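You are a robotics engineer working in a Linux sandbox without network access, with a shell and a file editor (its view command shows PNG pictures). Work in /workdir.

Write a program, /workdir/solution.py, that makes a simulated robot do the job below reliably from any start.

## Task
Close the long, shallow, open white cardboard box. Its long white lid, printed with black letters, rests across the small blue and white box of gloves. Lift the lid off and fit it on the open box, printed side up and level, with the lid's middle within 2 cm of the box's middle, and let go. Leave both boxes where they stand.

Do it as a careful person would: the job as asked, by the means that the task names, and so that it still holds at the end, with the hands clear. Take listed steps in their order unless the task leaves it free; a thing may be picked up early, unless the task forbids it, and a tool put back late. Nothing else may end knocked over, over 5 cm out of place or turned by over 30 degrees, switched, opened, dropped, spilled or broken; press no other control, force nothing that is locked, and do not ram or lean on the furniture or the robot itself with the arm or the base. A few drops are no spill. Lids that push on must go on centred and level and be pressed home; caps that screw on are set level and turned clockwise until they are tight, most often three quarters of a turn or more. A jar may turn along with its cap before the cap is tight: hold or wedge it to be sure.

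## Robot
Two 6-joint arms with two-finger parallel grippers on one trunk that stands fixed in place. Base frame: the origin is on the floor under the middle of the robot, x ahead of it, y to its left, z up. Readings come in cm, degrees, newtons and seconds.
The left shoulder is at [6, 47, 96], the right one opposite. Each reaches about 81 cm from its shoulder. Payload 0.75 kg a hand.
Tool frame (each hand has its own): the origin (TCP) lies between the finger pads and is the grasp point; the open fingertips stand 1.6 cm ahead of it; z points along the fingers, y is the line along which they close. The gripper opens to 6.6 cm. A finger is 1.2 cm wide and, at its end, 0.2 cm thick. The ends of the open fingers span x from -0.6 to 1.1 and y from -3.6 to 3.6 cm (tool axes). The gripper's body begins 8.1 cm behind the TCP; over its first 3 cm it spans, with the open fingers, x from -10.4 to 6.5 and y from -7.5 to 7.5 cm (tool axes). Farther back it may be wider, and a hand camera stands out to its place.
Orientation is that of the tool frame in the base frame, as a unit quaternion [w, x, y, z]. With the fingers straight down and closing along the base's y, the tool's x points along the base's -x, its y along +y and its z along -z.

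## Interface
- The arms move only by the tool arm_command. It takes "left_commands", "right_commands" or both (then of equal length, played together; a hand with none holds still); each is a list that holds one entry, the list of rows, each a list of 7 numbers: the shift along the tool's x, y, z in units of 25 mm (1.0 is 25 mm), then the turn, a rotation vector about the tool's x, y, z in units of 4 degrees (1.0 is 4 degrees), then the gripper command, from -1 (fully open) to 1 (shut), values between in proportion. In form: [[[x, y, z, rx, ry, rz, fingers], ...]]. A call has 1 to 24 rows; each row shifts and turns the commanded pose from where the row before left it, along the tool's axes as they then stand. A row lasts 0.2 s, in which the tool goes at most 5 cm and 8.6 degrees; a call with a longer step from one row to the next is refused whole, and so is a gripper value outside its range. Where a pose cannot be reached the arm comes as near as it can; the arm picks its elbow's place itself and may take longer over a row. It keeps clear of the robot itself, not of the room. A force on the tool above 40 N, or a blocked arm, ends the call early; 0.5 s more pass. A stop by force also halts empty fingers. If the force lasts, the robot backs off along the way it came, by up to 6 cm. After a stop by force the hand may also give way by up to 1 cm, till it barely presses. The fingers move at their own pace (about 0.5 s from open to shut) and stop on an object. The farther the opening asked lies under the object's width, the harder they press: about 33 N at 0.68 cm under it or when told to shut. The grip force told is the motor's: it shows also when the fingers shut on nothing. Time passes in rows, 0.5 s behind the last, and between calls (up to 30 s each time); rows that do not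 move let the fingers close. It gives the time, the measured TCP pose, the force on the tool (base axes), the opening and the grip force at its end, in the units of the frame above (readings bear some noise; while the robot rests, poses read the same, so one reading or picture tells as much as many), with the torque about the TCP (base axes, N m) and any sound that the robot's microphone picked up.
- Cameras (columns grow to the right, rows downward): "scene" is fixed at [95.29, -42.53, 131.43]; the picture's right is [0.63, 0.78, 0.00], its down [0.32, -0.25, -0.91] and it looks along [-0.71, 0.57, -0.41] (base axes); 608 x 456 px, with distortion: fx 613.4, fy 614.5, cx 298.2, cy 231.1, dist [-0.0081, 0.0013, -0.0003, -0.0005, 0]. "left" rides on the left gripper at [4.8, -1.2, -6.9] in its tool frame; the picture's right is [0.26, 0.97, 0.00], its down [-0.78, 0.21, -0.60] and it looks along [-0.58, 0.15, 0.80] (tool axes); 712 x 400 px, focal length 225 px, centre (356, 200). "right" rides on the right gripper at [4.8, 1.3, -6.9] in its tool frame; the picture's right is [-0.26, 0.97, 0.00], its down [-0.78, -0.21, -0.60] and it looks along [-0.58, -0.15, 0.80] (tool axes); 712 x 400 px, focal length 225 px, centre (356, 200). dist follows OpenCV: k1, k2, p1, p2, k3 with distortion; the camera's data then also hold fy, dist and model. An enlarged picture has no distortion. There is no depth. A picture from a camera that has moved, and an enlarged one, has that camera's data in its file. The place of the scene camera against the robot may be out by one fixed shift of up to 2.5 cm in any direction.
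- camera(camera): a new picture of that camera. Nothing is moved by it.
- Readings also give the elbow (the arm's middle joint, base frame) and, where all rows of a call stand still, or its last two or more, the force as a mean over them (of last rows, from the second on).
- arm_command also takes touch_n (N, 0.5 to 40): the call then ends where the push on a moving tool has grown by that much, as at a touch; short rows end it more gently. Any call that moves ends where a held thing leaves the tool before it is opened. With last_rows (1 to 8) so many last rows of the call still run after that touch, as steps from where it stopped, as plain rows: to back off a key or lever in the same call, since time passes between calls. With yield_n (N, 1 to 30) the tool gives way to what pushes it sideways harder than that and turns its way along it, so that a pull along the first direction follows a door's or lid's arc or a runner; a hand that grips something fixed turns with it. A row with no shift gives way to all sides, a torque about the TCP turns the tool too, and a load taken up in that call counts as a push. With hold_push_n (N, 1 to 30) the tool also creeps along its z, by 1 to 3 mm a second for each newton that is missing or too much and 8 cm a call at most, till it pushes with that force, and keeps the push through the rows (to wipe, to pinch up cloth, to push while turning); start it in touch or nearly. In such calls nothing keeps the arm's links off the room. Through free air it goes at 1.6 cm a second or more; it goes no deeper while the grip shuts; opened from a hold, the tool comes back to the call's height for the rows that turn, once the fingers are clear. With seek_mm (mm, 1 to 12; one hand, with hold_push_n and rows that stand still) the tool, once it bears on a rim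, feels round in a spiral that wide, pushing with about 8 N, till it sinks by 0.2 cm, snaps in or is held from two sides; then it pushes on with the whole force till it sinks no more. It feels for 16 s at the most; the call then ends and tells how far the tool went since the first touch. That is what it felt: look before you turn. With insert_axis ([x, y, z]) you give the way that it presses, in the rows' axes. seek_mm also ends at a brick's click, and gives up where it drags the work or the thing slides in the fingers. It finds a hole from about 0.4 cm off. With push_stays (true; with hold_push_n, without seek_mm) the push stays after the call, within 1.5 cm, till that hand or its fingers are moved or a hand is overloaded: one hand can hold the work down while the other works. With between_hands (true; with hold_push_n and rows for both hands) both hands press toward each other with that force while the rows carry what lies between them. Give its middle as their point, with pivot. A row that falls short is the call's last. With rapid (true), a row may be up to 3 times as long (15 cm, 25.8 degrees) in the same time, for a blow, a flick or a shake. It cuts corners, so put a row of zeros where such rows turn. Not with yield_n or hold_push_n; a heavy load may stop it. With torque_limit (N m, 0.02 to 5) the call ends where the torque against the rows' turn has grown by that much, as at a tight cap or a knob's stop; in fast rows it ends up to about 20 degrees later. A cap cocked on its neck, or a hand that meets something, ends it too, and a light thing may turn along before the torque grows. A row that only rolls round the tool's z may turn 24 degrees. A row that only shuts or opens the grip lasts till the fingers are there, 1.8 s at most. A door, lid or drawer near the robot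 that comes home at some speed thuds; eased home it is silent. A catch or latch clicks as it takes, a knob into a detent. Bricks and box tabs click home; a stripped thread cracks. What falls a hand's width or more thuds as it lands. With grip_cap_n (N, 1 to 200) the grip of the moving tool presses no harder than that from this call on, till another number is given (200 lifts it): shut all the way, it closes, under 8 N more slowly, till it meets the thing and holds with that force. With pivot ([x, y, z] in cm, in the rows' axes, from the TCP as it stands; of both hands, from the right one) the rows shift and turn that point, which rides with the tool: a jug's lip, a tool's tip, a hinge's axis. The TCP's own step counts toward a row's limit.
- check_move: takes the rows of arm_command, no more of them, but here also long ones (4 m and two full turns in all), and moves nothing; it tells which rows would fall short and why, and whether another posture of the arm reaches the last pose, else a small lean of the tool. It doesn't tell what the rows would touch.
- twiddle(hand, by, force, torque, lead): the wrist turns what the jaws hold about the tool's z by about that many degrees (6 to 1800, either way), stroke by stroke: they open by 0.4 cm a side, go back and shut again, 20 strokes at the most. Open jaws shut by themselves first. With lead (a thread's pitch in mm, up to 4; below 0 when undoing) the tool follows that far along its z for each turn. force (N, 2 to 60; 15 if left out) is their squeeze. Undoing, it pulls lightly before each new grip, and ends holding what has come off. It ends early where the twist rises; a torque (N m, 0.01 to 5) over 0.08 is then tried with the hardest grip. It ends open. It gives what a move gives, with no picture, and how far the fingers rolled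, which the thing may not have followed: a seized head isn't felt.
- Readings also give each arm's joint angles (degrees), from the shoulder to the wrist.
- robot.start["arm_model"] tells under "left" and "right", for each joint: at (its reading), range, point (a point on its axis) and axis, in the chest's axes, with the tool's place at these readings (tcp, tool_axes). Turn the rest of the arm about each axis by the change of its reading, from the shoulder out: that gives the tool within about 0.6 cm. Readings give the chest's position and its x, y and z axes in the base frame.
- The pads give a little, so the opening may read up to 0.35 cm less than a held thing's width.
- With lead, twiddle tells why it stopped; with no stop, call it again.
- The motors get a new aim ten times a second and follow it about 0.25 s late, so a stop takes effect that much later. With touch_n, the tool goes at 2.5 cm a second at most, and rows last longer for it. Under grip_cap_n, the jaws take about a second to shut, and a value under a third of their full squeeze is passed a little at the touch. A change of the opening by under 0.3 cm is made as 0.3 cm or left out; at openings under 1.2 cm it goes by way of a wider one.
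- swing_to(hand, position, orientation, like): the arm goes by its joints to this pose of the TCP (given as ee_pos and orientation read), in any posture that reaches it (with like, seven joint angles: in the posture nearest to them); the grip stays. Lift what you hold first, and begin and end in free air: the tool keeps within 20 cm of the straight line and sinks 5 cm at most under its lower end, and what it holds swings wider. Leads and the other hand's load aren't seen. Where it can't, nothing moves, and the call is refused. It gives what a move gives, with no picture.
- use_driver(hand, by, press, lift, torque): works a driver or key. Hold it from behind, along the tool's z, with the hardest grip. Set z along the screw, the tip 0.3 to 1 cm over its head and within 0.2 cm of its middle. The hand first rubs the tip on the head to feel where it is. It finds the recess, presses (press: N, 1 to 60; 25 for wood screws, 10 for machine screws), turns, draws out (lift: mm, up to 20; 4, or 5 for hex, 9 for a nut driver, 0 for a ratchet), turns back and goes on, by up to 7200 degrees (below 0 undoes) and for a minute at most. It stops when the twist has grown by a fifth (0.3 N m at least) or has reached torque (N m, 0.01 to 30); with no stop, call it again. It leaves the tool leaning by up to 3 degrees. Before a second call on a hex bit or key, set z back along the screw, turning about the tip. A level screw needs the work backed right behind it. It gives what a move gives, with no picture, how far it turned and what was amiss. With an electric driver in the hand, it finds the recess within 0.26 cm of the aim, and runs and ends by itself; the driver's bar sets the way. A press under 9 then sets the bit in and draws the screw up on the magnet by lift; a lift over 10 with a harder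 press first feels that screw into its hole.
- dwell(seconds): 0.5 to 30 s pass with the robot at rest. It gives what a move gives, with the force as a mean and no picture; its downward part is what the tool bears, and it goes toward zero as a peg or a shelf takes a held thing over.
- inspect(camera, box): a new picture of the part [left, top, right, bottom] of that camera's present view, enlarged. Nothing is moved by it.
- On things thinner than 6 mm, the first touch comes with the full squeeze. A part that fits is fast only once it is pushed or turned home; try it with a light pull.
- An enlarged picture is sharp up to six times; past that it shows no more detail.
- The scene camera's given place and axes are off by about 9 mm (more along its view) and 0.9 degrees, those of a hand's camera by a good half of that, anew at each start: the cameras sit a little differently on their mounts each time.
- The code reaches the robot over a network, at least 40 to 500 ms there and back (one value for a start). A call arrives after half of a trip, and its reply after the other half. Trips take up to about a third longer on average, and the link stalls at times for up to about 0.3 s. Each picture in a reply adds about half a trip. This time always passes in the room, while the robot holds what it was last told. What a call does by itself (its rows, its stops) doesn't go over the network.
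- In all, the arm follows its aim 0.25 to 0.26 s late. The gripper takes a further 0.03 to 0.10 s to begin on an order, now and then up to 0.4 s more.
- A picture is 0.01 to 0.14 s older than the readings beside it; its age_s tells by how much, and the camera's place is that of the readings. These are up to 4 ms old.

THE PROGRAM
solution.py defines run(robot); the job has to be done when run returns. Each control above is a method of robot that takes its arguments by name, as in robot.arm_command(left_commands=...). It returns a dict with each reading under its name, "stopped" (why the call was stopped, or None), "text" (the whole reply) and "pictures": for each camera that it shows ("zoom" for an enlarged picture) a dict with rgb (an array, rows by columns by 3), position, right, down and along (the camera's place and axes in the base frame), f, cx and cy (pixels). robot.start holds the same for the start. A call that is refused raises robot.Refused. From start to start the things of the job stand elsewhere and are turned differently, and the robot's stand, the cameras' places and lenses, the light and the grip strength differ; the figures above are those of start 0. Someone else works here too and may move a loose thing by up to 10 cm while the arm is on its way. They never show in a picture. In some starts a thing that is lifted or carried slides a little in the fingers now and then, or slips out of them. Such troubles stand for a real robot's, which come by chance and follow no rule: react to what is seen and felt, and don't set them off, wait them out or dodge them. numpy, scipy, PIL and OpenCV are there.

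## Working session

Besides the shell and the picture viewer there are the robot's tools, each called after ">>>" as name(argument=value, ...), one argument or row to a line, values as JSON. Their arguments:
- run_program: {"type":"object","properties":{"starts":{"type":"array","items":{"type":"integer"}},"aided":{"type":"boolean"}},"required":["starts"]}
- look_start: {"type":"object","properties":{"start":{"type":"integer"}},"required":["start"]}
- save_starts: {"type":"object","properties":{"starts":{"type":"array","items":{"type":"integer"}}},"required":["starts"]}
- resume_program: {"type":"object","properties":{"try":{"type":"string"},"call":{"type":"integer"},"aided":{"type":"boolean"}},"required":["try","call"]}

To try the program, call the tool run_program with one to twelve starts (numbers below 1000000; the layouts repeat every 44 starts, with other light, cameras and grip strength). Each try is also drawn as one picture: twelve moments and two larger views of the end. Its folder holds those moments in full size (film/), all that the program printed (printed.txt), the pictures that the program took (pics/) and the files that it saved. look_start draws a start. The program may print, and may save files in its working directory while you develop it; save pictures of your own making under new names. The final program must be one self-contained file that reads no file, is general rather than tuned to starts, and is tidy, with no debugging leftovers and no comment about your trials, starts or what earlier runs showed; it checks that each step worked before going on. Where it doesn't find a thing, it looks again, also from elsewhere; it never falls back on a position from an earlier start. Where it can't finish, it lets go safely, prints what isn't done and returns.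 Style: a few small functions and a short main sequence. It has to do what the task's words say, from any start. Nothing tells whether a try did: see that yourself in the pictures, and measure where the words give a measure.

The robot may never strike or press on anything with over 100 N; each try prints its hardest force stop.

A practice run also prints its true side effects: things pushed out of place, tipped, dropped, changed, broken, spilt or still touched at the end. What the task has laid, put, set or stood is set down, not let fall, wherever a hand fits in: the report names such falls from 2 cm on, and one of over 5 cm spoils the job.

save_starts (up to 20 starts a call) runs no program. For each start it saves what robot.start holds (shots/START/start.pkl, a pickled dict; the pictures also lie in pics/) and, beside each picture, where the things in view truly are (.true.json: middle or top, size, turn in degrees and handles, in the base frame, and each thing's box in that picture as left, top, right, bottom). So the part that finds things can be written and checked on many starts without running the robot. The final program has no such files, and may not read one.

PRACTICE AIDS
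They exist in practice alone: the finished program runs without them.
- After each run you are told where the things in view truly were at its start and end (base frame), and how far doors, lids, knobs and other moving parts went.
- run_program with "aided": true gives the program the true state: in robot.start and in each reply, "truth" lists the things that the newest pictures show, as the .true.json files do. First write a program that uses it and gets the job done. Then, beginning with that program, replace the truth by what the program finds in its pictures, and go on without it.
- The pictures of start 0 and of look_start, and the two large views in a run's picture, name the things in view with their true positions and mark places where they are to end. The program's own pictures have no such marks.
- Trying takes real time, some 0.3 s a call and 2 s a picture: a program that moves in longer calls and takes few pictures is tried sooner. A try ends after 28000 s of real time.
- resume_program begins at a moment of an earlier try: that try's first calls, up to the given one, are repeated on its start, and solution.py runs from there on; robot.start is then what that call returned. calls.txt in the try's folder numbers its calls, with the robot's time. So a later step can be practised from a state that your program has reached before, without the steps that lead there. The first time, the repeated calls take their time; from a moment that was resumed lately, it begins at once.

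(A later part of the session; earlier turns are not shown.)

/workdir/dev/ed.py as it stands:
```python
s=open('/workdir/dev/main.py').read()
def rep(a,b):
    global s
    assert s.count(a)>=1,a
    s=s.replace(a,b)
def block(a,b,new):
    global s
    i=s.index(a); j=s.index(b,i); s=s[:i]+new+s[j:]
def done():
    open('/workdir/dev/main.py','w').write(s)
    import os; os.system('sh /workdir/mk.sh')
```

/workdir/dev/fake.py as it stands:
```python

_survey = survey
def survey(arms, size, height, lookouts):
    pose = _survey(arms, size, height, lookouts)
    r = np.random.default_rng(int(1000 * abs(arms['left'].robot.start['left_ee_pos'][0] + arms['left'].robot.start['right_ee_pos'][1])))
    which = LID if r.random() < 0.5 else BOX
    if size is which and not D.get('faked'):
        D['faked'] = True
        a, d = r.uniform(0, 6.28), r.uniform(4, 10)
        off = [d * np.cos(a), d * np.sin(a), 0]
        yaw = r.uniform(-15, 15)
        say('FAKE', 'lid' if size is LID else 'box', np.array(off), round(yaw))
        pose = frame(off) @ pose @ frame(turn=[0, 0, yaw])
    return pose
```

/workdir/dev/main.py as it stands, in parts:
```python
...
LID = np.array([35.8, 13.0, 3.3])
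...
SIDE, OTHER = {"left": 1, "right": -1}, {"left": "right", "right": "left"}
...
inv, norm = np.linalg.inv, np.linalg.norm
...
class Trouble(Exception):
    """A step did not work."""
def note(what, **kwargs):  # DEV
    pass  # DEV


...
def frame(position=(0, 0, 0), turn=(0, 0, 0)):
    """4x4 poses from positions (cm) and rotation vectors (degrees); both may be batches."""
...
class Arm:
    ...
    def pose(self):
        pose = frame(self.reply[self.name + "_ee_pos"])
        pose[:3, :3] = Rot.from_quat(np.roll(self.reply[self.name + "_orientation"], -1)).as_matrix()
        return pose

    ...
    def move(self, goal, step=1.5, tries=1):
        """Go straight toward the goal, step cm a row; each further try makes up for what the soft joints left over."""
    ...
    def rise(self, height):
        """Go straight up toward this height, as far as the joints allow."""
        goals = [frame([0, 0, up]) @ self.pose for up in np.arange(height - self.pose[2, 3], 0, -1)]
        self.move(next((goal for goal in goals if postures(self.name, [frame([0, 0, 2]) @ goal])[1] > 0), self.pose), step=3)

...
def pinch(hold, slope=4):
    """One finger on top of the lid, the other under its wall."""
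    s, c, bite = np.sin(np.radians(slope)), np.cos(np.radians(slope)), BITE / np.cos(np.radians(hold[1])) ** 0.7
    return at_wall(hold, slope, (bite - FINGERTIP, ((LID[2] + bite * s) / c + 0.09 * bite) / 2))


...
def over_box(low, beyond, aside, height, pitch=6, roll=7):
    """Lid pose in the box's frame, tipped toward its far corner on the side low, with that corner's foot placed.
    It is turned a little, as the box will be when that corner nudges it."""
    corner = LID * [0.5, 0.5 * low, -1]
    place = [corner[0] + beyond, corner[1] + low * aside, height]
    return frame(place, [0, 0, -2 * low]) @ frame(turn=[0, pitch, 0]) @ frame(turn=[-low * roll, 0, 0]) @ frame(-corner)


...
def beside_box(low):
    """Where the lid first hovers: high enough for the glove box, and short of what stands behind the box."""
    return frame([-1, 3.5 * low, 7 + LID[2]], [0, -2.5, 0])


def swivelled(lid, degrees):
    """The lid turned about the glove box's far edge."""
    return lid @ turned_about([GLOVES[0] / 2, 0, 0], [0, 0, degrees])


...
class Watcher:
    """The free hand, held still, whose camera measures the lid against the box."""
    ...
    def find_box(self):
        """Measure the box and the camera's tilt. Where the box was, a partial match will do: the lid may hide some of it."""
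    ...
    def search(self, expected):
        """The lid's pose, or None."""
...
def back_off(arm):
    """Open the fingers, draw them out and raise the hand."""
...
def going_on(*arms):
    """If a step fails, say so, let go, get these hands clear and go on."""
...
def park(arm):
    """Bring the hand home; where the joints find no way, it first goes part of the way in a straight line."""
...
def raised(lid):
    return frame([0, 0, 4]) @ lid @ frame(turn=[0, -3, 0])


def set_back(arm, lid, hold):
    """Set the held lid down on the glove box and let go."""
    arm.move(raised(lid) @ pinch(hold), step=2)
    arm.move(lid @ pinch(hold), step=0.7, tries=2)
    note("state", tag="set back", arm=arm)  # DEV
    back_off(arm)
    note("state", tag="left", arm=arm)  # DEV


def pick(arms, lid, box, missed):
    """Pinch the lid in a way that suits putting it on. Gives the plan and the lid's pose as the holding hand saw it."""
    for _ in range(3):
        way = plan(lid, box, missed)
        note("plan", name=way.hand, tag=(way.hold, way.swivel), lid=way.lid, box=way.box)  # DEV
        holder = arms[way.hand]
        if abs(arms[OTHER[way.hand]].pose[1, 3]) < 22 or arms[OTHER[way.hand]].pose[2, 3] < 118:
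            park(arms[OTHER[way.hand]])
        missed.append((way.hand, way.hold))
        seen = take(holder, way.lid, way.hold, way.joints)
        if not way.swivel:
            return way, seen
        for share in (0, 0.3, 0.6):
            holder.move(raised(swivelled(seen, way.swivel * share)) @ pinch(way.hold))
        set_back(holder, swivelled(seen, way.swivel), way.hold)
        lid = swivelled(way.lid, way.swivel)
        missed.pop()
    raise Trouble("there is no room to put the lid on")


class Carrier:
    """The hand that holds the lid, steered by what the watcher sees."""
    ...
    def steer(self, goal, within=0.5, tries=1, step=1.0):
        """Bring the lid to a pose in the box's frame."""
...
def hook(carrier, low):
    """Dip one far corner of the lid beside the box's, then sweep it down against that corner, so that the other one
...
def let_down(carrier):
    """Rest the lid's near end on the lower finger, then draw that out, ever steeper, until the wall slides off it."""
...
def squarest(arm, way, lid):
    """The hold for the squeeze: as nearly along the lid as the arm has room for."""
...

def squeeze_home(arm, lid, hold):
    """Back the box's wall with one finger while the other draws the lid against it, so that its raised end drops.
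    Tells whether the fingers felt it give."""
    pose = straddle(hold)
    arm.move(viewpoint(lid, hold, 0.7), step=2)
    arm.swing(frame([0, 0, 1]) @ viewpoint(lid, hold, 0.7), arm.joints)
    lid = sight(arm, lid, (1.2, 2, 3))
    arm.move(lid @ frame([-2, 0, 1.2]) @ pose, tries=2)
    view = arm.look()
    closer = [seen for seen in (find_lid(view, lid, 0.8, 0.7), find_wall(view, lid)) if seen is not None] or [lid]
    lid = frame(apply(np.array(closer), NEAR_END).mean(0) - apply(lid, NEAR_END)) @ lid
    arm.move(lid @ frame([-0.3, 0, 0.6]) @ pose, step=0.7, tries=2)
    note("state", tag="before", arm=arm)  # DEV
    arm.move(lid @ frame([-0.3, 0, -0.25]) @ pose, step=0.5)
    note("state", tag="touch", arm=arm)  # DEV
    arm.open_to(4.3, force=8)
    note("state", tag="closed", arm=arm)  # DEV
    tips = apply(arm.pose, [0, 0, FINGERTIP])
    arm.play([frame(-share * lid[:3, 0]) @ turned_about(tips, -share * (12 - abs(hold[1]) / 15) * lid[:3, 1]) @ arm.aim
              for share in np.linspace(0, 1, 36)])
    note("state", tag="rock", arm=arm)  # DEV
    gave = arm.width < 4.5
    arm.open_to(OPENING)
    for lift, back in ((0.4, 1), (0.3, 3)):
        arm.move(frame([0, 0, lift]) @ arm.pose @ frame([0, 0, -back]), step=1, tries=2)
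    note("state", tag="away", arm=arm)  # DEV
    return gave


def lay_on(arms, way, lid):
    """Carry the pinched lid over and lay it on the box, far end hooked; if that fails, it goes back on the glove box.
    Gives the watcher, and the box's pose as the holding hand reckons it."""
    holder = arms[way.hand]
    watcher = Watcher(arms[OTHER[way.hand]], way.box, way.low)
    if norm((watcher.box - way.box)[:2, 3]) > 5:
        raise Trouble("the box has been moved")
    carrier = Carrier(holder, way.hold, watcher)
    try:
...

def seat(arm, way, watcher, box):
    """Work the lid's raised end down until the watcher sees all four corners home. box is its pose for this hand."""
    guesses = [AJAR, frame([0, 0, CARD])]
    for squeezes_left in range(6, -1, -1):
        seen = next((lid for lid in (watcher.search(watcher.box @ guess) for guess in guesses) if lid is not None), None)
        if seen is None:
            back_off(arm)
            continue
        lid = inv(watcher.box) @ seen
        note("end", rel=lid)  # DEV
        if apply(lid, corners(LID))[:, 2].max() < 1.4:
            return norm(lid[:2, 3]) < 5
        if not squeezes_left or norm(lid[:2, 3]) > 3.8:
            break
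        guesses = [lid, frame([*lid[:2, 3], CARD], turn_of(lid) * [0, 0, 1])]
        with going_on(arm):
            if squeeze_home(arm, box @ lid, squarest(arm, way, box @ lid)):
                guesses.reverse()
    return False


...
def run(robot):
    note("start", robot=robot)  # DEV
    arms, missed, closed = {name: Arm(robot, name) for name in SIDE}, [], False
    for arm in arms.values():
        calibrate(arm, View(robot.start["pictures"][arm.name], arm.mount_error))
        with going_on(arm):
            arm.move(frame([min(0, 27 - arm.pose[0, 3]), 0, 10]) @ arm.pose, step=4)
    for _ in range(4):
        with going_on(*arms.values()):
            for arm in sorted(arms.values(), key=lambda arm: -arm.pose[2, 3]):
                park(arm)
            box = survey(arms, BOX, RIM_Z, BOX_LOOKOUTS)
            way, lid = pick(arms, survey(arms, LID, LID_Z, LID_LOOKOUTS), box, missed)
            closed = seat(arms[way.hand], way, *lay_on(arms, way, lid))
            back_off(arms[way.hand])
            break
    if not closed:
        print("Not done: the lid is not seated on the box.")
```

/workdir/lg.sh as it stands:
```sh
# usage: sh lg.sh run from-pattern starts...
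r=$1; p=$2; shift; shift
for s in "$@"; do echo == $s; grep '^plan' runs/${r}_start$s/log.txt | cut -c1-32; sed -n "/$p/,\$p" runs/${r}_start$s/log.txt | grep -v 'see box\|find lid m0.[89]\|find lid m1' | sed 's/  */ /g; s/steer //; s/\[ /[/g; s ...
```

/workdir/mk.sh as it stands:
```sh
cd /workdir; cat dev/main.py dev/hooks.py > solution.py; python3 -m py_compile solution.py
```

View /workdir/runs/051_start220/film.png

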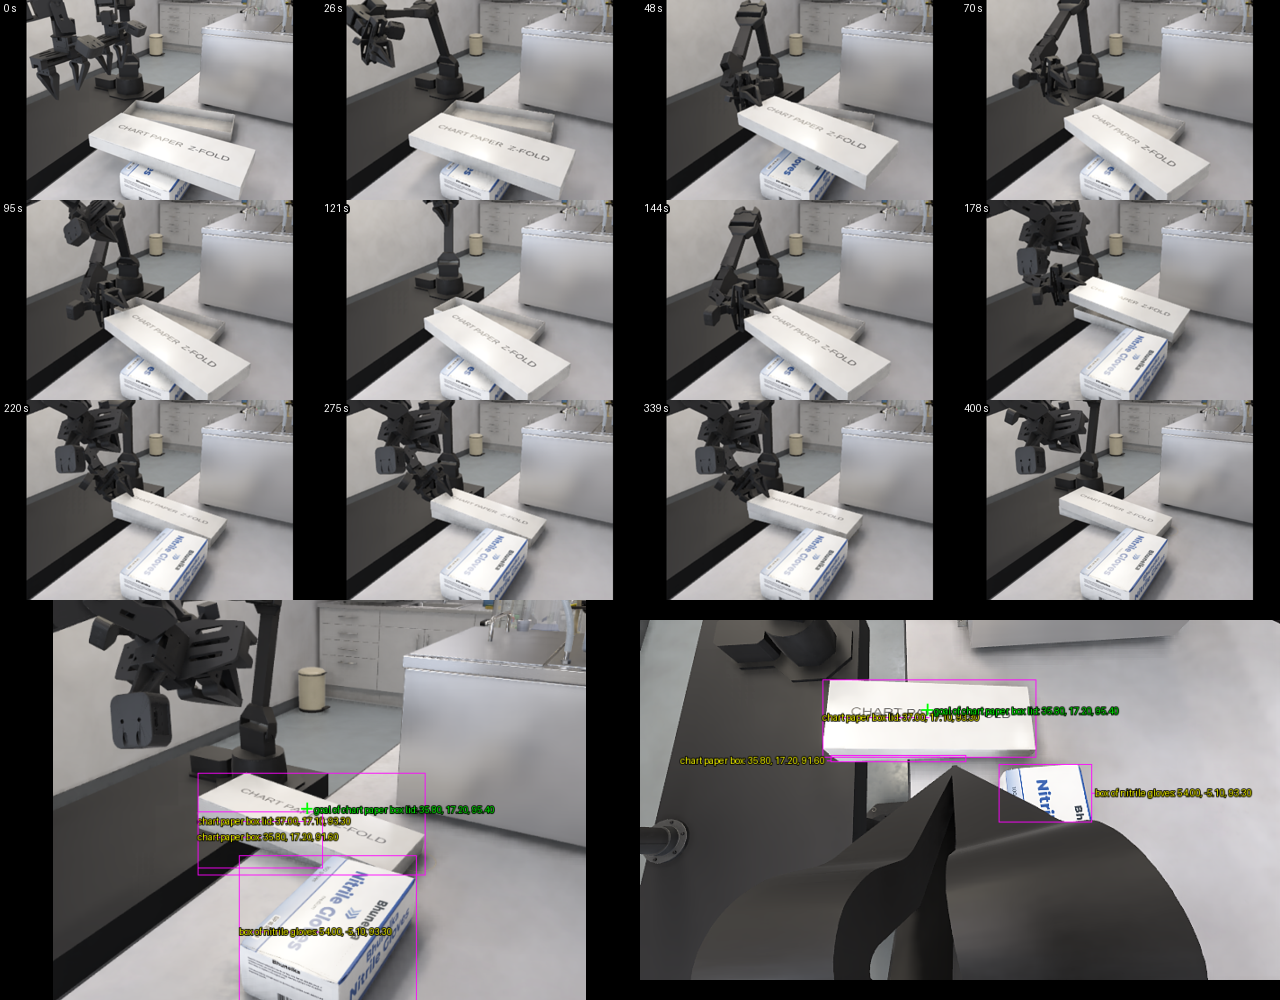

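```bash
cd /workdir; for r in 049_start176 049_start157 049_start201 047_start88 045_start44 048_start132 049_start182; do [ -d runs/$r ] && { echo == $r; sed -n '/^end/,$p' runs/$r/log.txt | grep -v 'find' | sed 's/  */ /g' | cut -c1-170; }; done; cat > dev/touch.py <<'E'
import glob,re,numpy as np
for f in sorted(glob.glob('runs/04[3-9]_*/log.txt')+glob.glob('runs/05*_*/log.txt')):
    t=open(f).read().split('\n'); b0=None
    for l in t:
        m=re.search(r'B\[(\S+) (\S+)\] y(\S+)',l)
        if not m: continue
        b=np.array(list(map(float,m.groups())))
        if b0 is None: b0=b
        if l.startswith(('pinched','set back','left','lifted')) and (np.abs(b-b0)[:2].max()>0.15):
            print(f,l[:9],b-b0); break
        if l.startswith('lifted'): break
E
python3 dev/touch.py; sh lg.sh 051 FAKE 187 | cut -c1-170 | grep -B6 -A3 trouble; for s in 196 199; do sh lg.sh 051 FAKE $s | cut -c1-170 | grep -B3 -A3 trouble; done
```

```text
== 049_start176
end [-0.53 0.5 1.76] ypr 1.2 5.0 -0.0 L[44.0 19.9 93.4] y11 t5 z[90.2 96.6] B[43.7 19.7] y-168.0
squarest hold=(0, 0, -1) margin=14.53707145963449
26 near m0.68 v0.00 off [ 0.31 -0.54 0.76] ypr -0.9 1.5 -2.4
before 110.2 [27.11 17.77 94.44] s47 w 6.6 0.2 L[44.0 19.9 93.4] y11 t5 z[90.2 96.6] B[43.7 19.7] y-168.0
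touch 111.8 [27.03 17.75 94.11] s47 w 6.6 0.1 L[44.0 19.9 93.4] y11 t5 z[90.2 96.5] B[43.7 19.7] y-168.0
closed 117.9 [27.17 17.72 94.2 ] s46 w 6.04 5.3 L[44.0 19.7 93.6] y11 t4 z[90.7 96.4] B[43.7 19.6] y-169.0
rock 126.6 [25.94 17.62 93.48] s36 w 4.37 0.1 L[44.0 19.7 91.9] y11 t0 z[90.2 93.5] B[43.9 19.6] y-169.0
away 133.0 [22.76 16.8 96.48] s36 w 6.56 0.0 L[44.0 19.7 91.9] y11 t0 z[90.2 93.5] B[43.9 19.6] y-169.0
end [-0.78 0.29 0.31] ypr 1.1 0.1 -0.1 L[44.0 19.7 91.9] y11 t0 z[90.2 93.5] B[43.9 19.6] y-169.0
== 049_start157
end [0.05 0.23 1.76] ypr 1.6 4.8 0.1 L[35.8 31.6 93.4] y-15 t5 z[90.2 96.6] B[35.2 31.8] y165.0
squarest hold=(0, 45, 1) margin=7.59498475993918
31 near m0.84 v0.00 off [-0.2 -0.07 0.06] ypr -0.5 -0.5 -0.8
before 148.7 [19.72 35.08 95.02] s29 w 6.59 0.0 L[36.0 31.6 93.4] y-15 t5 z[90.2 96.6] B[35.4 31.7] y165.0
touch 150.3 [19.66 35.1 94.72] s28 w 6.59 0.0 L[36.0 31.6 93.3] y-15 t5 z[90.1 96.5] B[35.4 31.7] y165.0
closed 156.4 [19.74 35.14 94.7 ] s28 w 6.5 6.7 L[36.1 31.6 93.3] y-15 t5 z[90.1 96.5] B[35.5 31.7] y165.0
rock 165.5 [18.54 35.28 94.42] s23 w 4.34 0.2 L[36.0 31.5 91.9] y-15 t0 z[90.2 93.5] B[36.0 31.6] y165.0
away 173.6 [15.43 32.8 96.86] s23 w 6.59 0.0 L[36.0 31.5 91.9] y-15 t0 z[90.2 93.5] B[36.0 31.6] y165.0
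end [0.11 0.23 0.3 ] ypr 1.4 -0.1 0.1 L[36.0 31.5 91.9] y-15 t0 z[90.2 93.5] B[36.0 31.6] y165.0
== 049_start201
end [-0.04 0.45 1.81] ypr 1.8 4.7 0.0 L[35.8 31.8 93.4] y-14 t5 z[90.2 96.6] B[35.2 31.9] y166.0
squarest hold=(0, 45, 1) margin=6.912536253345451
32 near m0.86 v0.00 off [-0.29 -0.1 0.04] ypr 0.0 -1.0 -0.4
before 163.2 [19.62 35.45 95.09] s29 w 6.56 0.0 L[35.9 31.8 93.4] y-14 t5 z[90.2 96.6] B[35.3 31.9] y166.0
touch 164.8 [19.68 35.31 94.63] s28 w 6.59 0.6 L[35.9 31.7 93.3] y-14 t5 z[90.1 96.5] B[35.4 31.9] y166.0
closed 170.9 [19.82 35.3 94.6 ] s27 w 6.56 8.5 L[36.1 31.6 93.3] y-14 t5 z[90.1 96.5] B[35.6 31.8] y165.0
rock 179.8 [18.89 35.23 94.41] s22 w 6.46 4.7 L[35.1 31.7 95.2] y-14 t3 z[92.6 97.7] B[35.0 31.9] y166.0
away 188.0 [15.71 32.93 96.72] s23 w 6.59 0.1 L[35.4 31.7 91.9] y-14 t0 z[90.2 93.5] B[35.4 31.8] y166.0
end [-0.5 0.3 0.34] ypr 2.1 -0.1 0.1 L[35.4 31.7 91.9] y-14 t0 z[90.2 93.5] B[35.4 31.8] y166.0
== 048_start132
end [-0.31 0.53 1.77] ypr 1.5 4.9 0.0 L[44.2 20.0 93.4] y12 t5 z[90.2 96.6] B[43.8 19.8] y-168.0
squarest hold=(0, 0, -1) margin=14.172568874123428
27 near m0.70 v0.00 off [ 0.28 -0.71 0.85] ypr -0.6 1.2 -2.0
before 114.3 [27.21 17.81 94.45] s47 w 6.59 0.0 L[44.2 20.0 93.4] y12 t5 z[90.2 96.6] B[43.8 19.8] y-168.0
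touch 115.9 [27.18 17.93 94.11] s47 w 6.59 0.0 L[44.2 20.0 93.3] y12 t5 z[90.2 96.5] B[43.8 19.8] y-168.0
closed 122.0 [27.34 17.95 94.16] s46 w 6.2 5.1 L[44.2 20.0 93.3] y12 t5 z[90.2 96.5] B[43.8 19.8] y-168.0
rock 130.6 [26.02 17.83 93.5 ] s36 w 4.33 0.0 L[44.1 19.8 91.9] y12 t0 z[90.2 93.5] B[44.0 19.8] y-168.0
away 138.0 [22.75 16.97 96.56] s36 w 6.59 0.1 L[44.1 19.8 91.9] y12 t0 z[90.2 93.5] B[44.0 19.8] y-168.0
end [-0.59 0.39 0.31] ypr 1.5 -0.0 -0.1 L[44.1 19.8 91.9] y12 t0 z[90.2 93.5] B[44.0 19.8] y-168.0
== 049_start182
end [-0.4 0.32 1.95] ypr 1.0 5.3 0.5 L[43.4 12.2 93.4] y22 t5 z[90.2 96.6] B[43.0 11.9] y-158.0
squarest hold=(0, 0, 1) margin=35.65171905681241
25 near m0.81 v0.00 off [ 0.04 -0.45 -0.31] ypr 0.0 0.9 -0.1
before 115.4 [27.9 5.58 95.22] s43 w 6.55 0.0 L[43.4 12.2 93.4] y22 t5 z[90.2 96.6] B[43.0 11.9] y-158.0
touch 117.0 [27.93 5.53 94.88] s42 w 6.6 1.3 L[43.4 12.2 93.4] y22 t5 z[90.2 96.5] B[43.0 11.9] y-158.0
closed 123.2 [27.93 5.54 94.9 ] s42 w 6.29 4.9 L[43.3 12.2 93.3] y22 t5 z[90.2 96.5] B[43.0 11.9] y-158.0
rock 131.9 [26.9 4.8 93.7] s31 w 4.37 0.1 L[43.5 12.2 91.9] y22 t0 z[90.2 93.5] B[43.4 12.2] y-158.0
away 139.8 [23.56 3.63 96.5 ] s31 w 6.58 0.0 L[43.5 12.2 91.9] y22 t0 z[90.2 93.5] B[43.4 12.2] y-158.0
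end [-0.46 0.22 0.4 ] ypr 1.1 0.2 0.3 L[43.5 12.2 91.9] y22 t0 z[90.2 93.5] B[43.4 12.2] y-158.0
runs/051_start220/log.txt set back  [-0.2 -0.3  0. ]
plan left ((0, 30, 1), 0) [49.57
FAKE box [3.32 -4.15 0.] 2
plan left ((0, -15, -1), -20) [49.28 -0.81 99.82] ypr -0.4 0.0 -0.0 [59.91 18.1 93.] ypr -6.1 -0.0 -0.0
trouble text=it found no way there; nothing moved
5 find box m0.83 sat0.01 [56.56 21.65 92.41] ypr -8.0 0.1 -1.0 
6 find box m0.76 sat0.01 [56.54 21.64 92.43] ypr -8.1 -0.0 -1.0 
plan right ((0, 30, 1), -20) [49.18 -1.29 99.24] ypr -0.5 0.0 -0.0 [56.6 22.24 93.02] ypr -8.1 -0.0 -0.0
set back 55.8 [31.32 0.5 99.72] s2 w 3.24 25.6 L[49.6 -4.5 98.4] y-16 t1 z[96.6 100.2] B[53.6 18.7] y-5.0
left 62.0 [27.61 4.87 115.82] s1 w 6.55 0.1 L[49.5 -4.5 98.2] y-16 t0 z[96.6 99.9] B[53.6 18.7] y-5.0
plan left ((0, 30, 1), 0) [49.67 -6.57 99.78] ypr -20.4 0.0 0.0 [62.57 15.89 93.25] ypr -11.8 0.0 -0.0
trouble text=it found no way there; nothing moved
10 find box m0.79 sat0.07 [52.93 18.77 93.01] ypr -4.9 1.9 0.2 
11 find box m0.78 sat0.07 [52.9 18.79 93.02] ypr -4.9 1.8 0.2 
plan left ((0, 0, -1), 0) [49.9 -4.81 99.7] ypr -16.5 0.0 0.0 [54.04 18.55 93.18] ypr -4.9 0.0 0.0
```

```bash
cd /workdir; head -12 runs/051_start187/log.txt | cut -c1-200; head -12 runs/051_start187/calls.txt | cut -c1-200; python3 dev/rec.py runs/051_start187 0 8; ls runs/051_start187/film | head -20; cat dev/rec.py
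```

```text
L[62.3 -13.0 98.2] y0 t0 z[96.6 99.9] B[49.6 11.2] y1.0
0 fingers m0.97 [-0.39 -0.27  0.66] ypr 0.5 -0.0 -0.3
trouble text=stopped in row 5 (left hand): the force on the tool passed its limit at 40 N (the readings are from after the stop); the commanded pose is now the measured one
0 fingers m0.87 [ 0.34  0.18 -0.37] ypr 0.2 -0.3 0.0
1 find box m0.82 sat0.00 [49.82 10.84 92.71] ypr -1.2 1.3 -0.4 
2 find box m0.77 sat0.00 [49.82 10.83 92.66] ypr -1.2 1.2 -0.7 
FAKE box [-3.07  2.72  0.  ] -10
3 find lid m0.85 sat0.02 [ 62.56 -14.2   98.55] ypr -2.7 1.7 -0.6 
4 find lid m0.92 sat0.02 [ 62.58 -14.21  98.54] ypr -2.7 1.7 -0.5 
plan right ((0, 15, 1), -20) [ 63.57 -13.98  99.45] ypr -2.6 0.0 -0.0 [47.51 13.97 93.1 ] ypr -11.1 0.0 -0.0
5 fingers m0.97 [-0.07  0.05 -0.03] ypr -0.0 -0.2 0.1
6 find lid m0.89 sat0.01 [ 62.01 -14.57  99.83] ypr -2.6 -0.3 0.6 off [-1.53 -0.66  0.3 ]
1 2.2 s arm_command
2 3.7 s arm_command
3 5.3 s arm_command
4 8.3 s swing_to
5 9.4 s arm_command
6 11.3 s swing_to
7 12.9 s arm_command
8 14.7 s swing_to
9 14.7 s inspect
10 15.7 s inspect
11 18.1 s swing_to
12 18.1 s inspect
l 2.2 [ 26.69   9.57 118.66] lead [-0.1   0.17 -0.32] s88 [1.6, -2.4, 2.3] [61.1, 24.8, 0.0, 28.6]
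l 3.7 [ 26.71   9.49 118.31] lead [-0.02  0.08  0.35] s89 [9.2, -16.7, 15.6] [61.1, 24.9, 0.0, 29.2]
r 5.3 [ 26.71 -72.09 120.21] lead [-0.3   0.24  0.97] s89 [1.4, 0.8, -8.5] [-50.7, 1.0, 0.0, 60.6]
r 8.3 [ 20.28 -27.55 119.48] lead [-0.28 -0.45  0.52] s81 [6.5, 9.4, 12.2] [60.7, -19.3, 0.0, 83.8]
r 9.4 [ 20.25 -27.54 119.46] lead [-0.25 -0.46  0.54] s81 [6.9, 8.8, 11.7] [60.8, -19.3, 0.0, 83.9]
l 11.3 [ 20.16  27.49 119.53] lead [-0.16  0.51  0.47] s81 [3.9, -10.9, 12.3] [60.9, -19.2, 0.0, 83.6]
l 12.9 [ 20.16  27.57 119.49] lead [-0.16  0.43  0.51] s81 [4.4, -9.0, 11.6] [60.8, -19.3, 0.0, 83.8]
r 14.7 [ 42.77  -9.09 121.14] lead [ 0.15 -0.04  0.92] s35 [-15.6, -10.0, -11.7] [32.0, 12.3, 0.0, 60.9]
00_0s.png
01_18s.png
02_32s.png
03_51s.png
04_68s.png
05_80s.png
06_97s.png
07_111s.png
08_133s.png
09_158s.png
10_176s.png
11_208s.png
import pickle,numpy as np,sys
np.set_printoptions(precision=2,suppress=True,linewidth=200)
r=pickle.load(open(sys.argv[1]+'/rec.pkl','rb'))
for c in r[int(sys.argv[2]):int(sys.argv[3])]: print(c['name'][0],c['t'],c['pose'][:3,3],'lead',(c['rows']-c['pose'])[:3,3],'s%.0f'%np.degrees(np.arcsin(-c['pose'][2,2])),c['f'],c['q'][:4])
```

View /workdir/runs/051_start187/film.png

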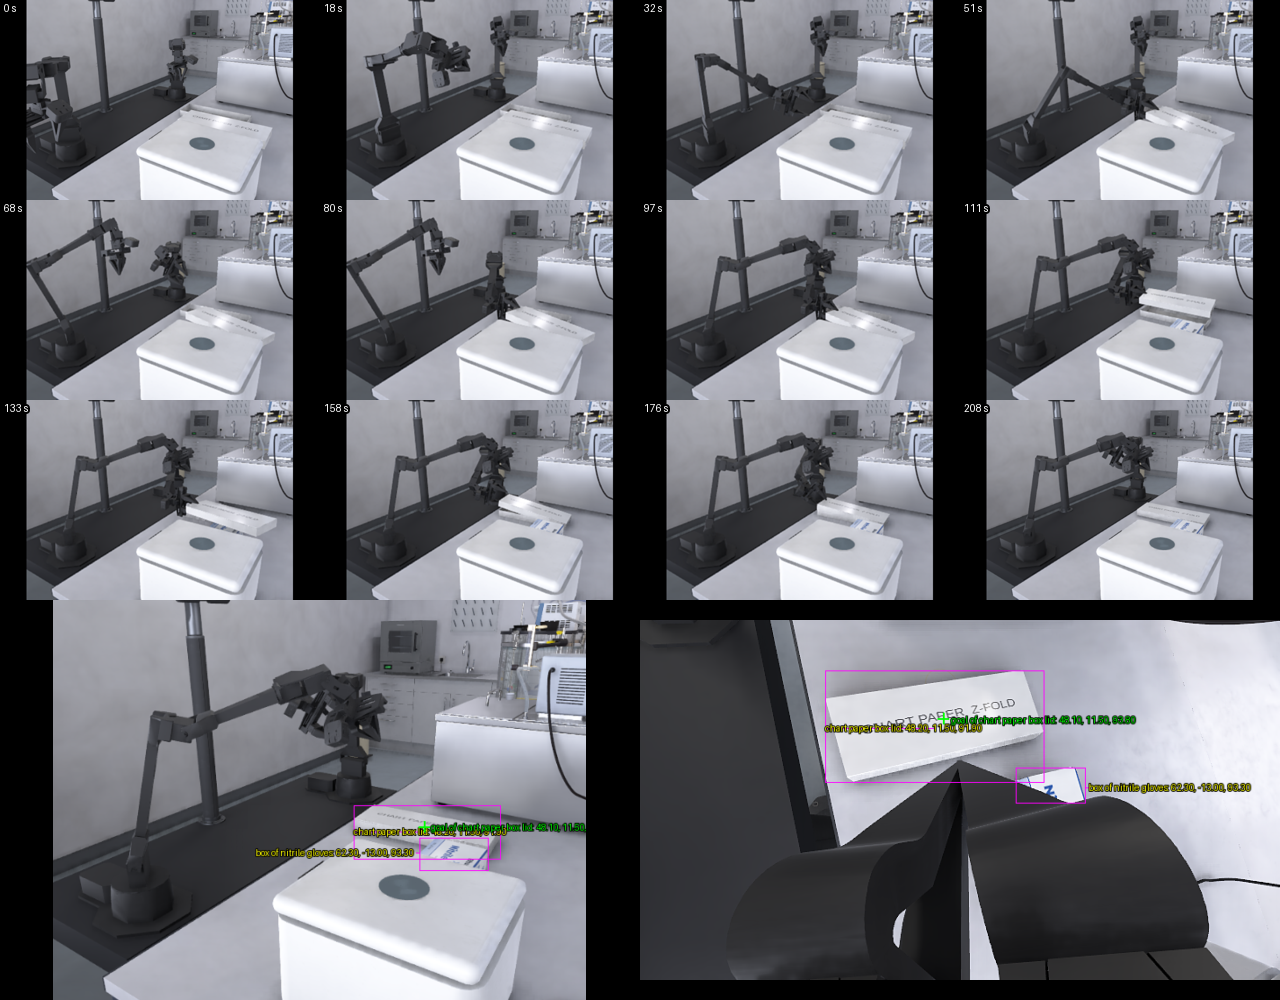

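```bash
cd /workdir; python3 - <<'E'
exec(open('/workdir/dev/ed.py').read())
rep('''    """Set the held lid down on the glove box and let go."""''','''    """Set the held lid down on the glove box."""''')
rep('''    note("state", tag="set back", arm=arm)  # DEV
    back_off(arm)
    note("state", tag="left", arm=arm)  # DEV
''','''    note("state", tag="set back", arm=arm)  # DEV
''')
rep('''        set_back(holder, swivelled(seen, way.swivel), way.hold)
''','''        set_back(holder, swivelled(seen, way.swivel), way.hold)
        back_off(holder)
        note("state", tag="left", arm=holder)  # DEV
''')
block('def lay_on(','def seat(','''def carry_over(carrier, way, lid):
    """Lift the pinched lid and hook its far end over the box; where that fails, measure the box anew."""
    holder, watcher = carrier.arm, carrier.watcher
    if norm((watcher.box - way.box)[:2, 3]) > 5:
        raise Trouble("the box has been moved")
    holder.move(raised(lid) @ pinch(way.hold), tries=2)
    note("state", tag="lifted", arm=holder)  # DEV
    if holder.width < LID[2] - 0.4:
        raise Trouble("the lid has slid in the fingers")
    for _ in range(3):
        if hook(carrier, way.low):
            return
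        carrier.steer(over_box(way.low, 0.5, 0.5, 4.0, pitch=2))
        carrier.steer(beside_box(way.low))
        holder.move(raised(lid) @ pinch(way.hold), step=2)
        watcher.find_box()
    raise Trouble("the lid's far end would not go over the box")


def lay_on(arms, way, lid):
    """Lay the pinched lid on the box, far end hooked; if that fails, it goes back on the glove box.
    Gives the watcher, and the box's pose as the holding hand reckons it."""
    holder, free = arms[way.hand], arms[OTHER[way.hand]]
    try:
        watcher = Watcher(free, way.box, way.low)
        carrier = Carrier(holder, way.hold, watcher)
        carry_over(carrier, way, lid)
    except (Trouble, holder.robot.Refused):
        if holder.holding and norm((holder.pose - lid @ pinch(way.hold))[:3, 3]) > 1.5:
            holder.rise(104)
            set_back(holder, lid, way.hold)
        park(free)
        raise
    box = frame((holder.pose - watcher.box @ carrier.lid @ pinch(way.hold))[:3, 3]) @ watcher.box
    with going_on(holder):
        let_down(carrier)
    return watcher, box


''')
rep('def squeeze_home(arm, lid, hold):','def squeeze_home(arm, lid, hold, nudge):')
rep('''    Tells whether the fingers felt it give."""''','''    The lower finger first pushes the box by nudge cm, away from the bench's edge. Tells whether the lid gave."""''')
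rep('''    arm.move(lid @ frame([-0.3, 0, 0.6]) @ pose, step=0.7, tries=2)
''','''    arm.move(lid @ frame([-0.3, 0, 0.6]) @ pose, step=0.7, tries=2)
    if nudge:
        lid = frame(nudge * lid[:3, 0] * [1, 1, 0]) @ lid
        arm.move(lid @ frame([-0.3, 0, 0.6]) @ pose, step=0.3, tries=2)
''')
rep('''    for squeezes_left in range(6, -1, -1):''','''    for squeezes in range(7):''')
rep('if not squeezes_left or norm','if squeezes == 6 or norm')
rep('''            if squeeze_home(arm, box @ lid, squarest(arm, way, box @ lid)):''','''            nudge = np.clip(squeezes + 0.5, 0, 2.5) - lid[0, 3] if squeezes else 0
            if squeeze_home(arm, box @ lid, squarest(arm, way, box @ lid), max(nudge, 0)):''')
rep('''            arm.move(frame([min(0, 27 - arm.pose[0, 3]), 0, 10]) @ arm.pose, step=4)
    for _ in range(4):''','''            (x, y, _), side = arm.pose[:3, 3], SIDE[arm.name]
            arm.move(frame([min(0, 27 - x), side * max(0, 22 - side * y), 10]) @ arm.pose, step=4)
    for _ in range(6):''')
done()
E
cat dev/main.py dev/hooks.py dev/fake.py > solution.py; python3 -m py_compile solution.py
```

```text
(no output)
```

>>> run_program(
  starts=[220,187,178],
  aided=true,
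)

```text
start 220: the program ran to its end; ended at 440 s after 263 calls; force stops 0; side effects: shelf cover was pushed out of place; shelf cover is still touched; picture: runs/052_start220/film.png
truly, at the start (base frame, cm): chart paper box lid middle [54.0, -5.1, 98.2], turned 0.0 degrees; chart paper box middle [44.8, 19.5, 91.6], turned -170.0 degrees; box of nitrile gloves middle [54.0, -5.1, 93.3], turned -90.0 degrees
truly, at the end (base frame, cm): chart paper box lid middle [53.2, -3.7, 98.2], turned -20.0 degrees; chart paper box middle [25.1, 24.4, 89.9], turned -167.0 degrees; box of nitrile gloves middle [54.0, -5.1, 93.3], turned -90.0 degrees
truly, parts that move: centrifuge speed knob turns from 0 (shut) to 270 (open) degrees: 0 at the start, 0 to 0 on the way, 0 at the end; centrifuge lid turns from 0 (shut) to 100 (open) degrees: -0 at the start, -0 to -0 on the way, -0 at the end
Trouble: the box has been moved
Trouble: the lid has slid in the fingers
Trouble: the box is not where it was
Trouble: the box is nowhere to be seen
Trouble: the box is not where it was
Trouble: the box is not where it was
Not done: the lid is not seated on the box.

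start 187: the program ran to its end; ended at 185 s after 129 calls; force stops 0; side effects: none; picture: runs/052_start187/film.png
truly, at the start (base frame, cm): chart paper box lid middle [62.3, -13.0, 98.2], turned 0.0 degrees; chart paper box middle [49.6, 11.2, 91.6], turned 1.0 degrees; centrifuge lid middle [67.9, -48.0, 107.6], turned to -0.0 degrees (shut 0.0, open 100.0); box of nitrile gloves middle [62.3, -13.0, 93.3], turned -90.0 degrees; centrifuge middle [68.2, -48.0, 98.0], turned -90.0 degrees
truly, at the end (base frame, cm): chart paper box lid middle [48.7, 11.6, 91.9], turned 2.0 degrees; chart paper box middle [48.6, 11.5, 91.6], turned 2.0 degrees; box of nitrile gloves middle [62.3, -13.0, 93.3], turned -90.0 degrees
truly, parts that move: centrifuge lid turns from 0 (shut) to 100 (open) degrees: -0 at the start, -0 to -0 on the way, -0 at the end; centrifuge speed knob turns from 0 (shut) to 270 (open) degrees: 0 at the start, 0 to 0 on the way, 0 at the end

start 178: the program ran to its end; ended at 264 s after 161 calls; force stops 0; side effects: none; picture: runs/052_start178/film.png
truly, at the start (base frame, cm): chart paper box lid middle [54.0, -9.0, 98.2], turned 0.0 degrees; chart paper box middle [65.2, 16.2, 91.6], turned -5.0 degrees; box of nitrile gloves middle [54.0, -9.0, 93.3], turned -90.0 degrees; centrifuge speed knob middle [58.1, -36.0, 93.2], turned to 0.0 degrees (shut 0.0, open 270.0)
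truly, at the end (base frame, cm): chart paper box lid middle [65.4, 16.6, 91.9], turned -3.0 degrees; chart paper box middle [65.4, 16.6, 91.6], turned -3.0 degrees; box of nitrile gloves middle [54.0, -9.0, 93.3], turned -90.0 degrees; centrifuge lid middle [72.9, -33.0, 107.6], turned to -0.0 degrees (shut 0.0, open 100.0); centrifuge speed knob middle [58.1, -36.0, 93.2], turned to 0.0 degrees (shut 0.0, open 270.0); centrifuge middle [73.2, -33.0, 98.0], turned -90.0 degrees
truly, parts that move: centrifuge speed knob turns from 0 (shut) to 270 (open) degrees: 0 at the start, 0 to 0 on the way, 0 at the end; centrifuge lid turns from 0 (shut) to 100 (open) degrees: -0 at the start, -0 to -0 on the way, -0 at the end; centrifuge power button slides from 0 (shut) to 2 (open) mm: -0 at the start, -0 to -0 on the way, -0 at the end
Trouble: the box has been moved
```

```bash
cd /workdir; sh lg.sh 052 FAKE 220 | cut -c1-170 | grep -v 'near m\|fingers m' | head -90; grep -H FAKE runs/052_*/log.txt
```

```text
== 220
plan left ((0, -15, -1), -20) [5
plan left ((0, 0, 1), 0) [54.26 
plan left ((0, 15, 1), 0) [53.71
plan left ((0, -15, -1), 0) [52.
plan right ((-3, 60, 1), 0) [53.
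plan right ((-3, 60, 1), 0) [53.
FAKE box [-7.53 6.05 0.] 6
plan left ((0, -15, -1), -20) [53.89 -5.07 99.38] ypr 0.1 0.0 -0.0 [37.19 25.67 92.9] ypr 15.9 0.0 -0.0
pinched 46.7 [37.58 -2.97 97.4] s8 w 3.23 32.9 L[54.0 -5.1 98.3] y0 t1 z[96.5 100.2] B[44.8 19.5] y-170.0
set back 57.4 [38.76 4.71 99.31] s6 w 3.19 32.9 L[53.7 -3.5 99.5] y-19 t2 z[97.4 101.5] B[44.5 18.9] y-170.0
left 63.2 [34.34 7.59 115.82] s7 w 6.6 0.1 L[53.6 -3.5 98.2] y-20 t0 z[96.6 99.9] B[42.5 17.3] y175.0
plan left ((0, 0, 1), 0) [54.26 -2.99 99.38] ypr -19.9 0.0 -0.0 [37.19 25.67 92.9] ypr 15.9 0.0 -0.0
13 find lid m0.54 sat0.00 [54.94 -1.63 97.77] ypr -14.6 1.6 3.8 off [1.56 -0.82 0.29]
pinched 85.5 [38.48 4.22 97.84] s6 w 3.18 32.3 L[53.6 -3.5 98.3] y-20 t0 z[96.5 100.1] B[42.5 17.3] y175.0
16 find box m0.90 sat0.00 [42.56 16.8 92.8] ypr -5.5 0.3 -0.7 
17 find box m0.86 sat0.00 [42.56 16.81 92.79] ypr -5.5 0.3 -0.7 
18 find box m0.93 sat0.00 [42.61 16.81 92.77] ypr -5.6 0.2 -0.2 
19 find box m0.88 sat0.00 [42.6 16.83 92.74] ypr -5.7 0.0 -0.1 
trouble text=the box has been moved
20 find box m0.82 sat0.00 [42.19 16.94 92.6] ypr -4.8 0.7 -0.8 
21 find box m0.79 sat0.00 [42.18 16.94 92.61] ypr -4.9 0.6 -0.8 
plan left ((0, 15, 1), 0) [53.71 -3.56 99.48] ypr -19.1 0.0 -0.0 [42.57 17.39 92.97] ypr -4.9 0.0 -0.0
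pinched 151.4 [38.4 3.21 97.29] s6 w 3.21 32.8 L[53.7 -3.6 98.4] y-19 t2 z[96.1 100.7] B[42.5 17.3] y175.0
30 find box m0.86 sat0.00 [42.36 16.89 92.65] ypr -5.1 0.4 -0.9 
31 find box m0.79 sat0.00 [42.37 16.9 92.67] ypr -5.1 0.4 -0.9 
32 find box m0.83 sat0.00 [42.39 16.89 92.66] ypr -5.0 0.7 -0.9 
33 find box m0.79 sat0.00 [42.36 16.89 92.67] ypr -5.1 0.5 -0.9 
lifted 166.0 [38.51 3.15 100.46] s2 w 2.81 27.5 L[53.4 -3.5 99.2] y-19 t7 z[95.4 103.0] B[42.5 17.3] y175.0
set back 172.8 [38.39 3.12 97.66] s5 w 3.06 33.0 L[53.1 -3.8 98.2] y-20 t0 z[96.5 99.9] B[42.5 17.3] y175.0
trouble text=the lid has slid in the fingers
34 find box m0.82 sat0.00 [42.19 16.92 92.6] ypr -4.8 0.7 -0.8 
35 find box m0.78 sat0.00 [42.16 16.92 92.61] ypr -4.9 0.5 -0.8 
plan left ((0, -15, -1), 0) [52.99 -3.78 99.46] ypr -19.9 0.0 -0.0 [42.53 17.4 93.] ypr -4.9 0.0 -0.0
pinched 228.6 [38.31 4.4 97.9] s5 w 3.17 32.4 L[53.0 -3.8 98.3] y-20 t0 z[96.6 100.0] B[25.6 24.4] y-167.0
44 find box m0.43 sat0.00 [26.07 22.98 88.9] ypr 12.4 -6.5 -5.2 
45 find box m0.54 sat0.00 [25.56 24.03 89.45] ypr 12.5 -8.2 0.0 
46 find box m0.46 sat0.00 [25.71 24.07 89.24] ypr 12.9 -6.5 0.4 
47 find box m0.20 sat0.00 [44.75 23.65 94.27] ypr -3.8 0.4 -0.9 
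48 find box m0.31 sat0.00 [48.26 18.83 93.94] ypr 32.3 -3.0 -4.8 
trouble text=the box is not where it was
49 find box m0.37 sat0.00 [25.68 25.26 86.02] ypr 12.6 -9.2 -3.8 
50 find box m0.57 sat0.00 [24.94 24.31 89.66] ypr 12.7 -11.0 -4.4 
51 find box m0.54 sat0.00 [25.07 24.3 89.41] ypr 13.1 -9.5 -4.6 
52 find box m0.00 sat0.00 
53 find box m0.00 sat0.00 
54 find box m0.68 sat0.00 [22.55 25.85 91.19] ypr 7.2 -8.8 -2.1 
55 find box m0.00 sat0.00 
56 find box m0.00 sat0.00 
57 find box m0.41 sat0.00 [37.78 -5.38 94.63] ypr -90.8 5.1 9.0 
58 find box m0.47 sat0.00 [24.3 6.85 86.1] ypr 90.5 4.5 -8.3 
59 find box m0.37 sat0.01 [24.47 4.17 88.22] ypr 90.9 6.1 -4.5 
trouble text=the box is nowhere to be seen
60 find box m0.38 sat0.00 [25.2 25.85 87.34] ypr 13.0 -7.5 -6.9 
61 find box m0.55 sat0.00 [25. 24.23 89.24] ypr 12.2 -9.5 -3.9 
62 find box m0.52 sat0.00 [25.11 24.3 89.07] ypr 13.2 -8.2 -4.8 
63 find box m0.00 sat0.00 
64 find box m0.51 sat0.00 [26.93 23.04 90.08] ypr 11.3 -3.7 -3.4 
65 find box m0.53 sat0.00 [25.98 23.76 90.42] ypr 12.2 -9.4 -4.1 
66 find box m0.68 sat0.00 [22.52 25.88 91.11] ypr 7.1 -8.4 -2.3 
67 find box m0.79 sat0.00 [22.67 25.88 90.62] ypr 7.1 -8.8 -2.1 
plan right ((-3, 60, 1), 0) [53.01 -3.79 99.45] ypr -19.8 0.0 -0.0 [16.2 26.57 91.32] ypr 6.9 -0.0 -0.0
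pinched 341.6 [36.06 0.28 98.09] s4 w 3.25 33.2 L[53.0 -3.8 98.3] y-20 t1 z[96.5 100.2] B[25.4 24.4] y-167.0
75 find box m0.00 sat0.00 
76 find box m0.00 sat0.00 
77 find box m0.00 sat0.00 
78 find box m0.00 sat0.00 
trouble text=the box is not where it was
79 find box m0.00 sat0.00 
80 find box m0.61 sat0.00 [24.68 24.27 89.79] ypr 12.5 -11.5 -3.2 
81 find box m0.54 sat0.00 [24.86 24.35 89.28] ypr 13.3 -9.1 -4.7 
82 find box m0.00 sat0.00 
83 find box m0.64 sat0.00 [25.56 23.99 90.45] ypr 12.5 -10.8 -4.7 
84 find box m0.53 sat0.00 [25.87 23.78 90.32] ypr 12.3 -8.8 -4.5 
85 find box m0.67 sat0.00 [22.6 25.91 90.96] ypr 6.9 -5.9 -2.1 
86 find box m0.79 sat0.00 [22.76 25.9 90.18] ypr 7.0 -7.7 -2.0 
plan right ((-3, 60, 1), 0) [53.1 -3.77 99.43] ypr -19.8 0.0 -0.0 [16.99 26.68 90.7] ypr 6.9 -0.0 -0.0
pinched 419.3 [36.22 0.33 98.17] s4 w 3.17 32.5 L[53.1 -3.8 98.3] y-20 t0 z[96.6 100.0] B[25.2 24.4] y-167.0
94 find box m0.00 sat0.00 
95 find box m0.00 sat0.00 
96 find box m0.00 sat0.00 
97 find box m0.00 sat0.00 
trouble text=the box is not where it was
runs/052_start178/log.txt:FAKE box [-3.22  9.02  0.  ] 5
runs/052_start187/log.txt:FAKE box [-3.07  2.72  0.  ] -10
runs/052_start220/log.txt:FAKE box [-7.53  6.05  0.  ] 6
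```

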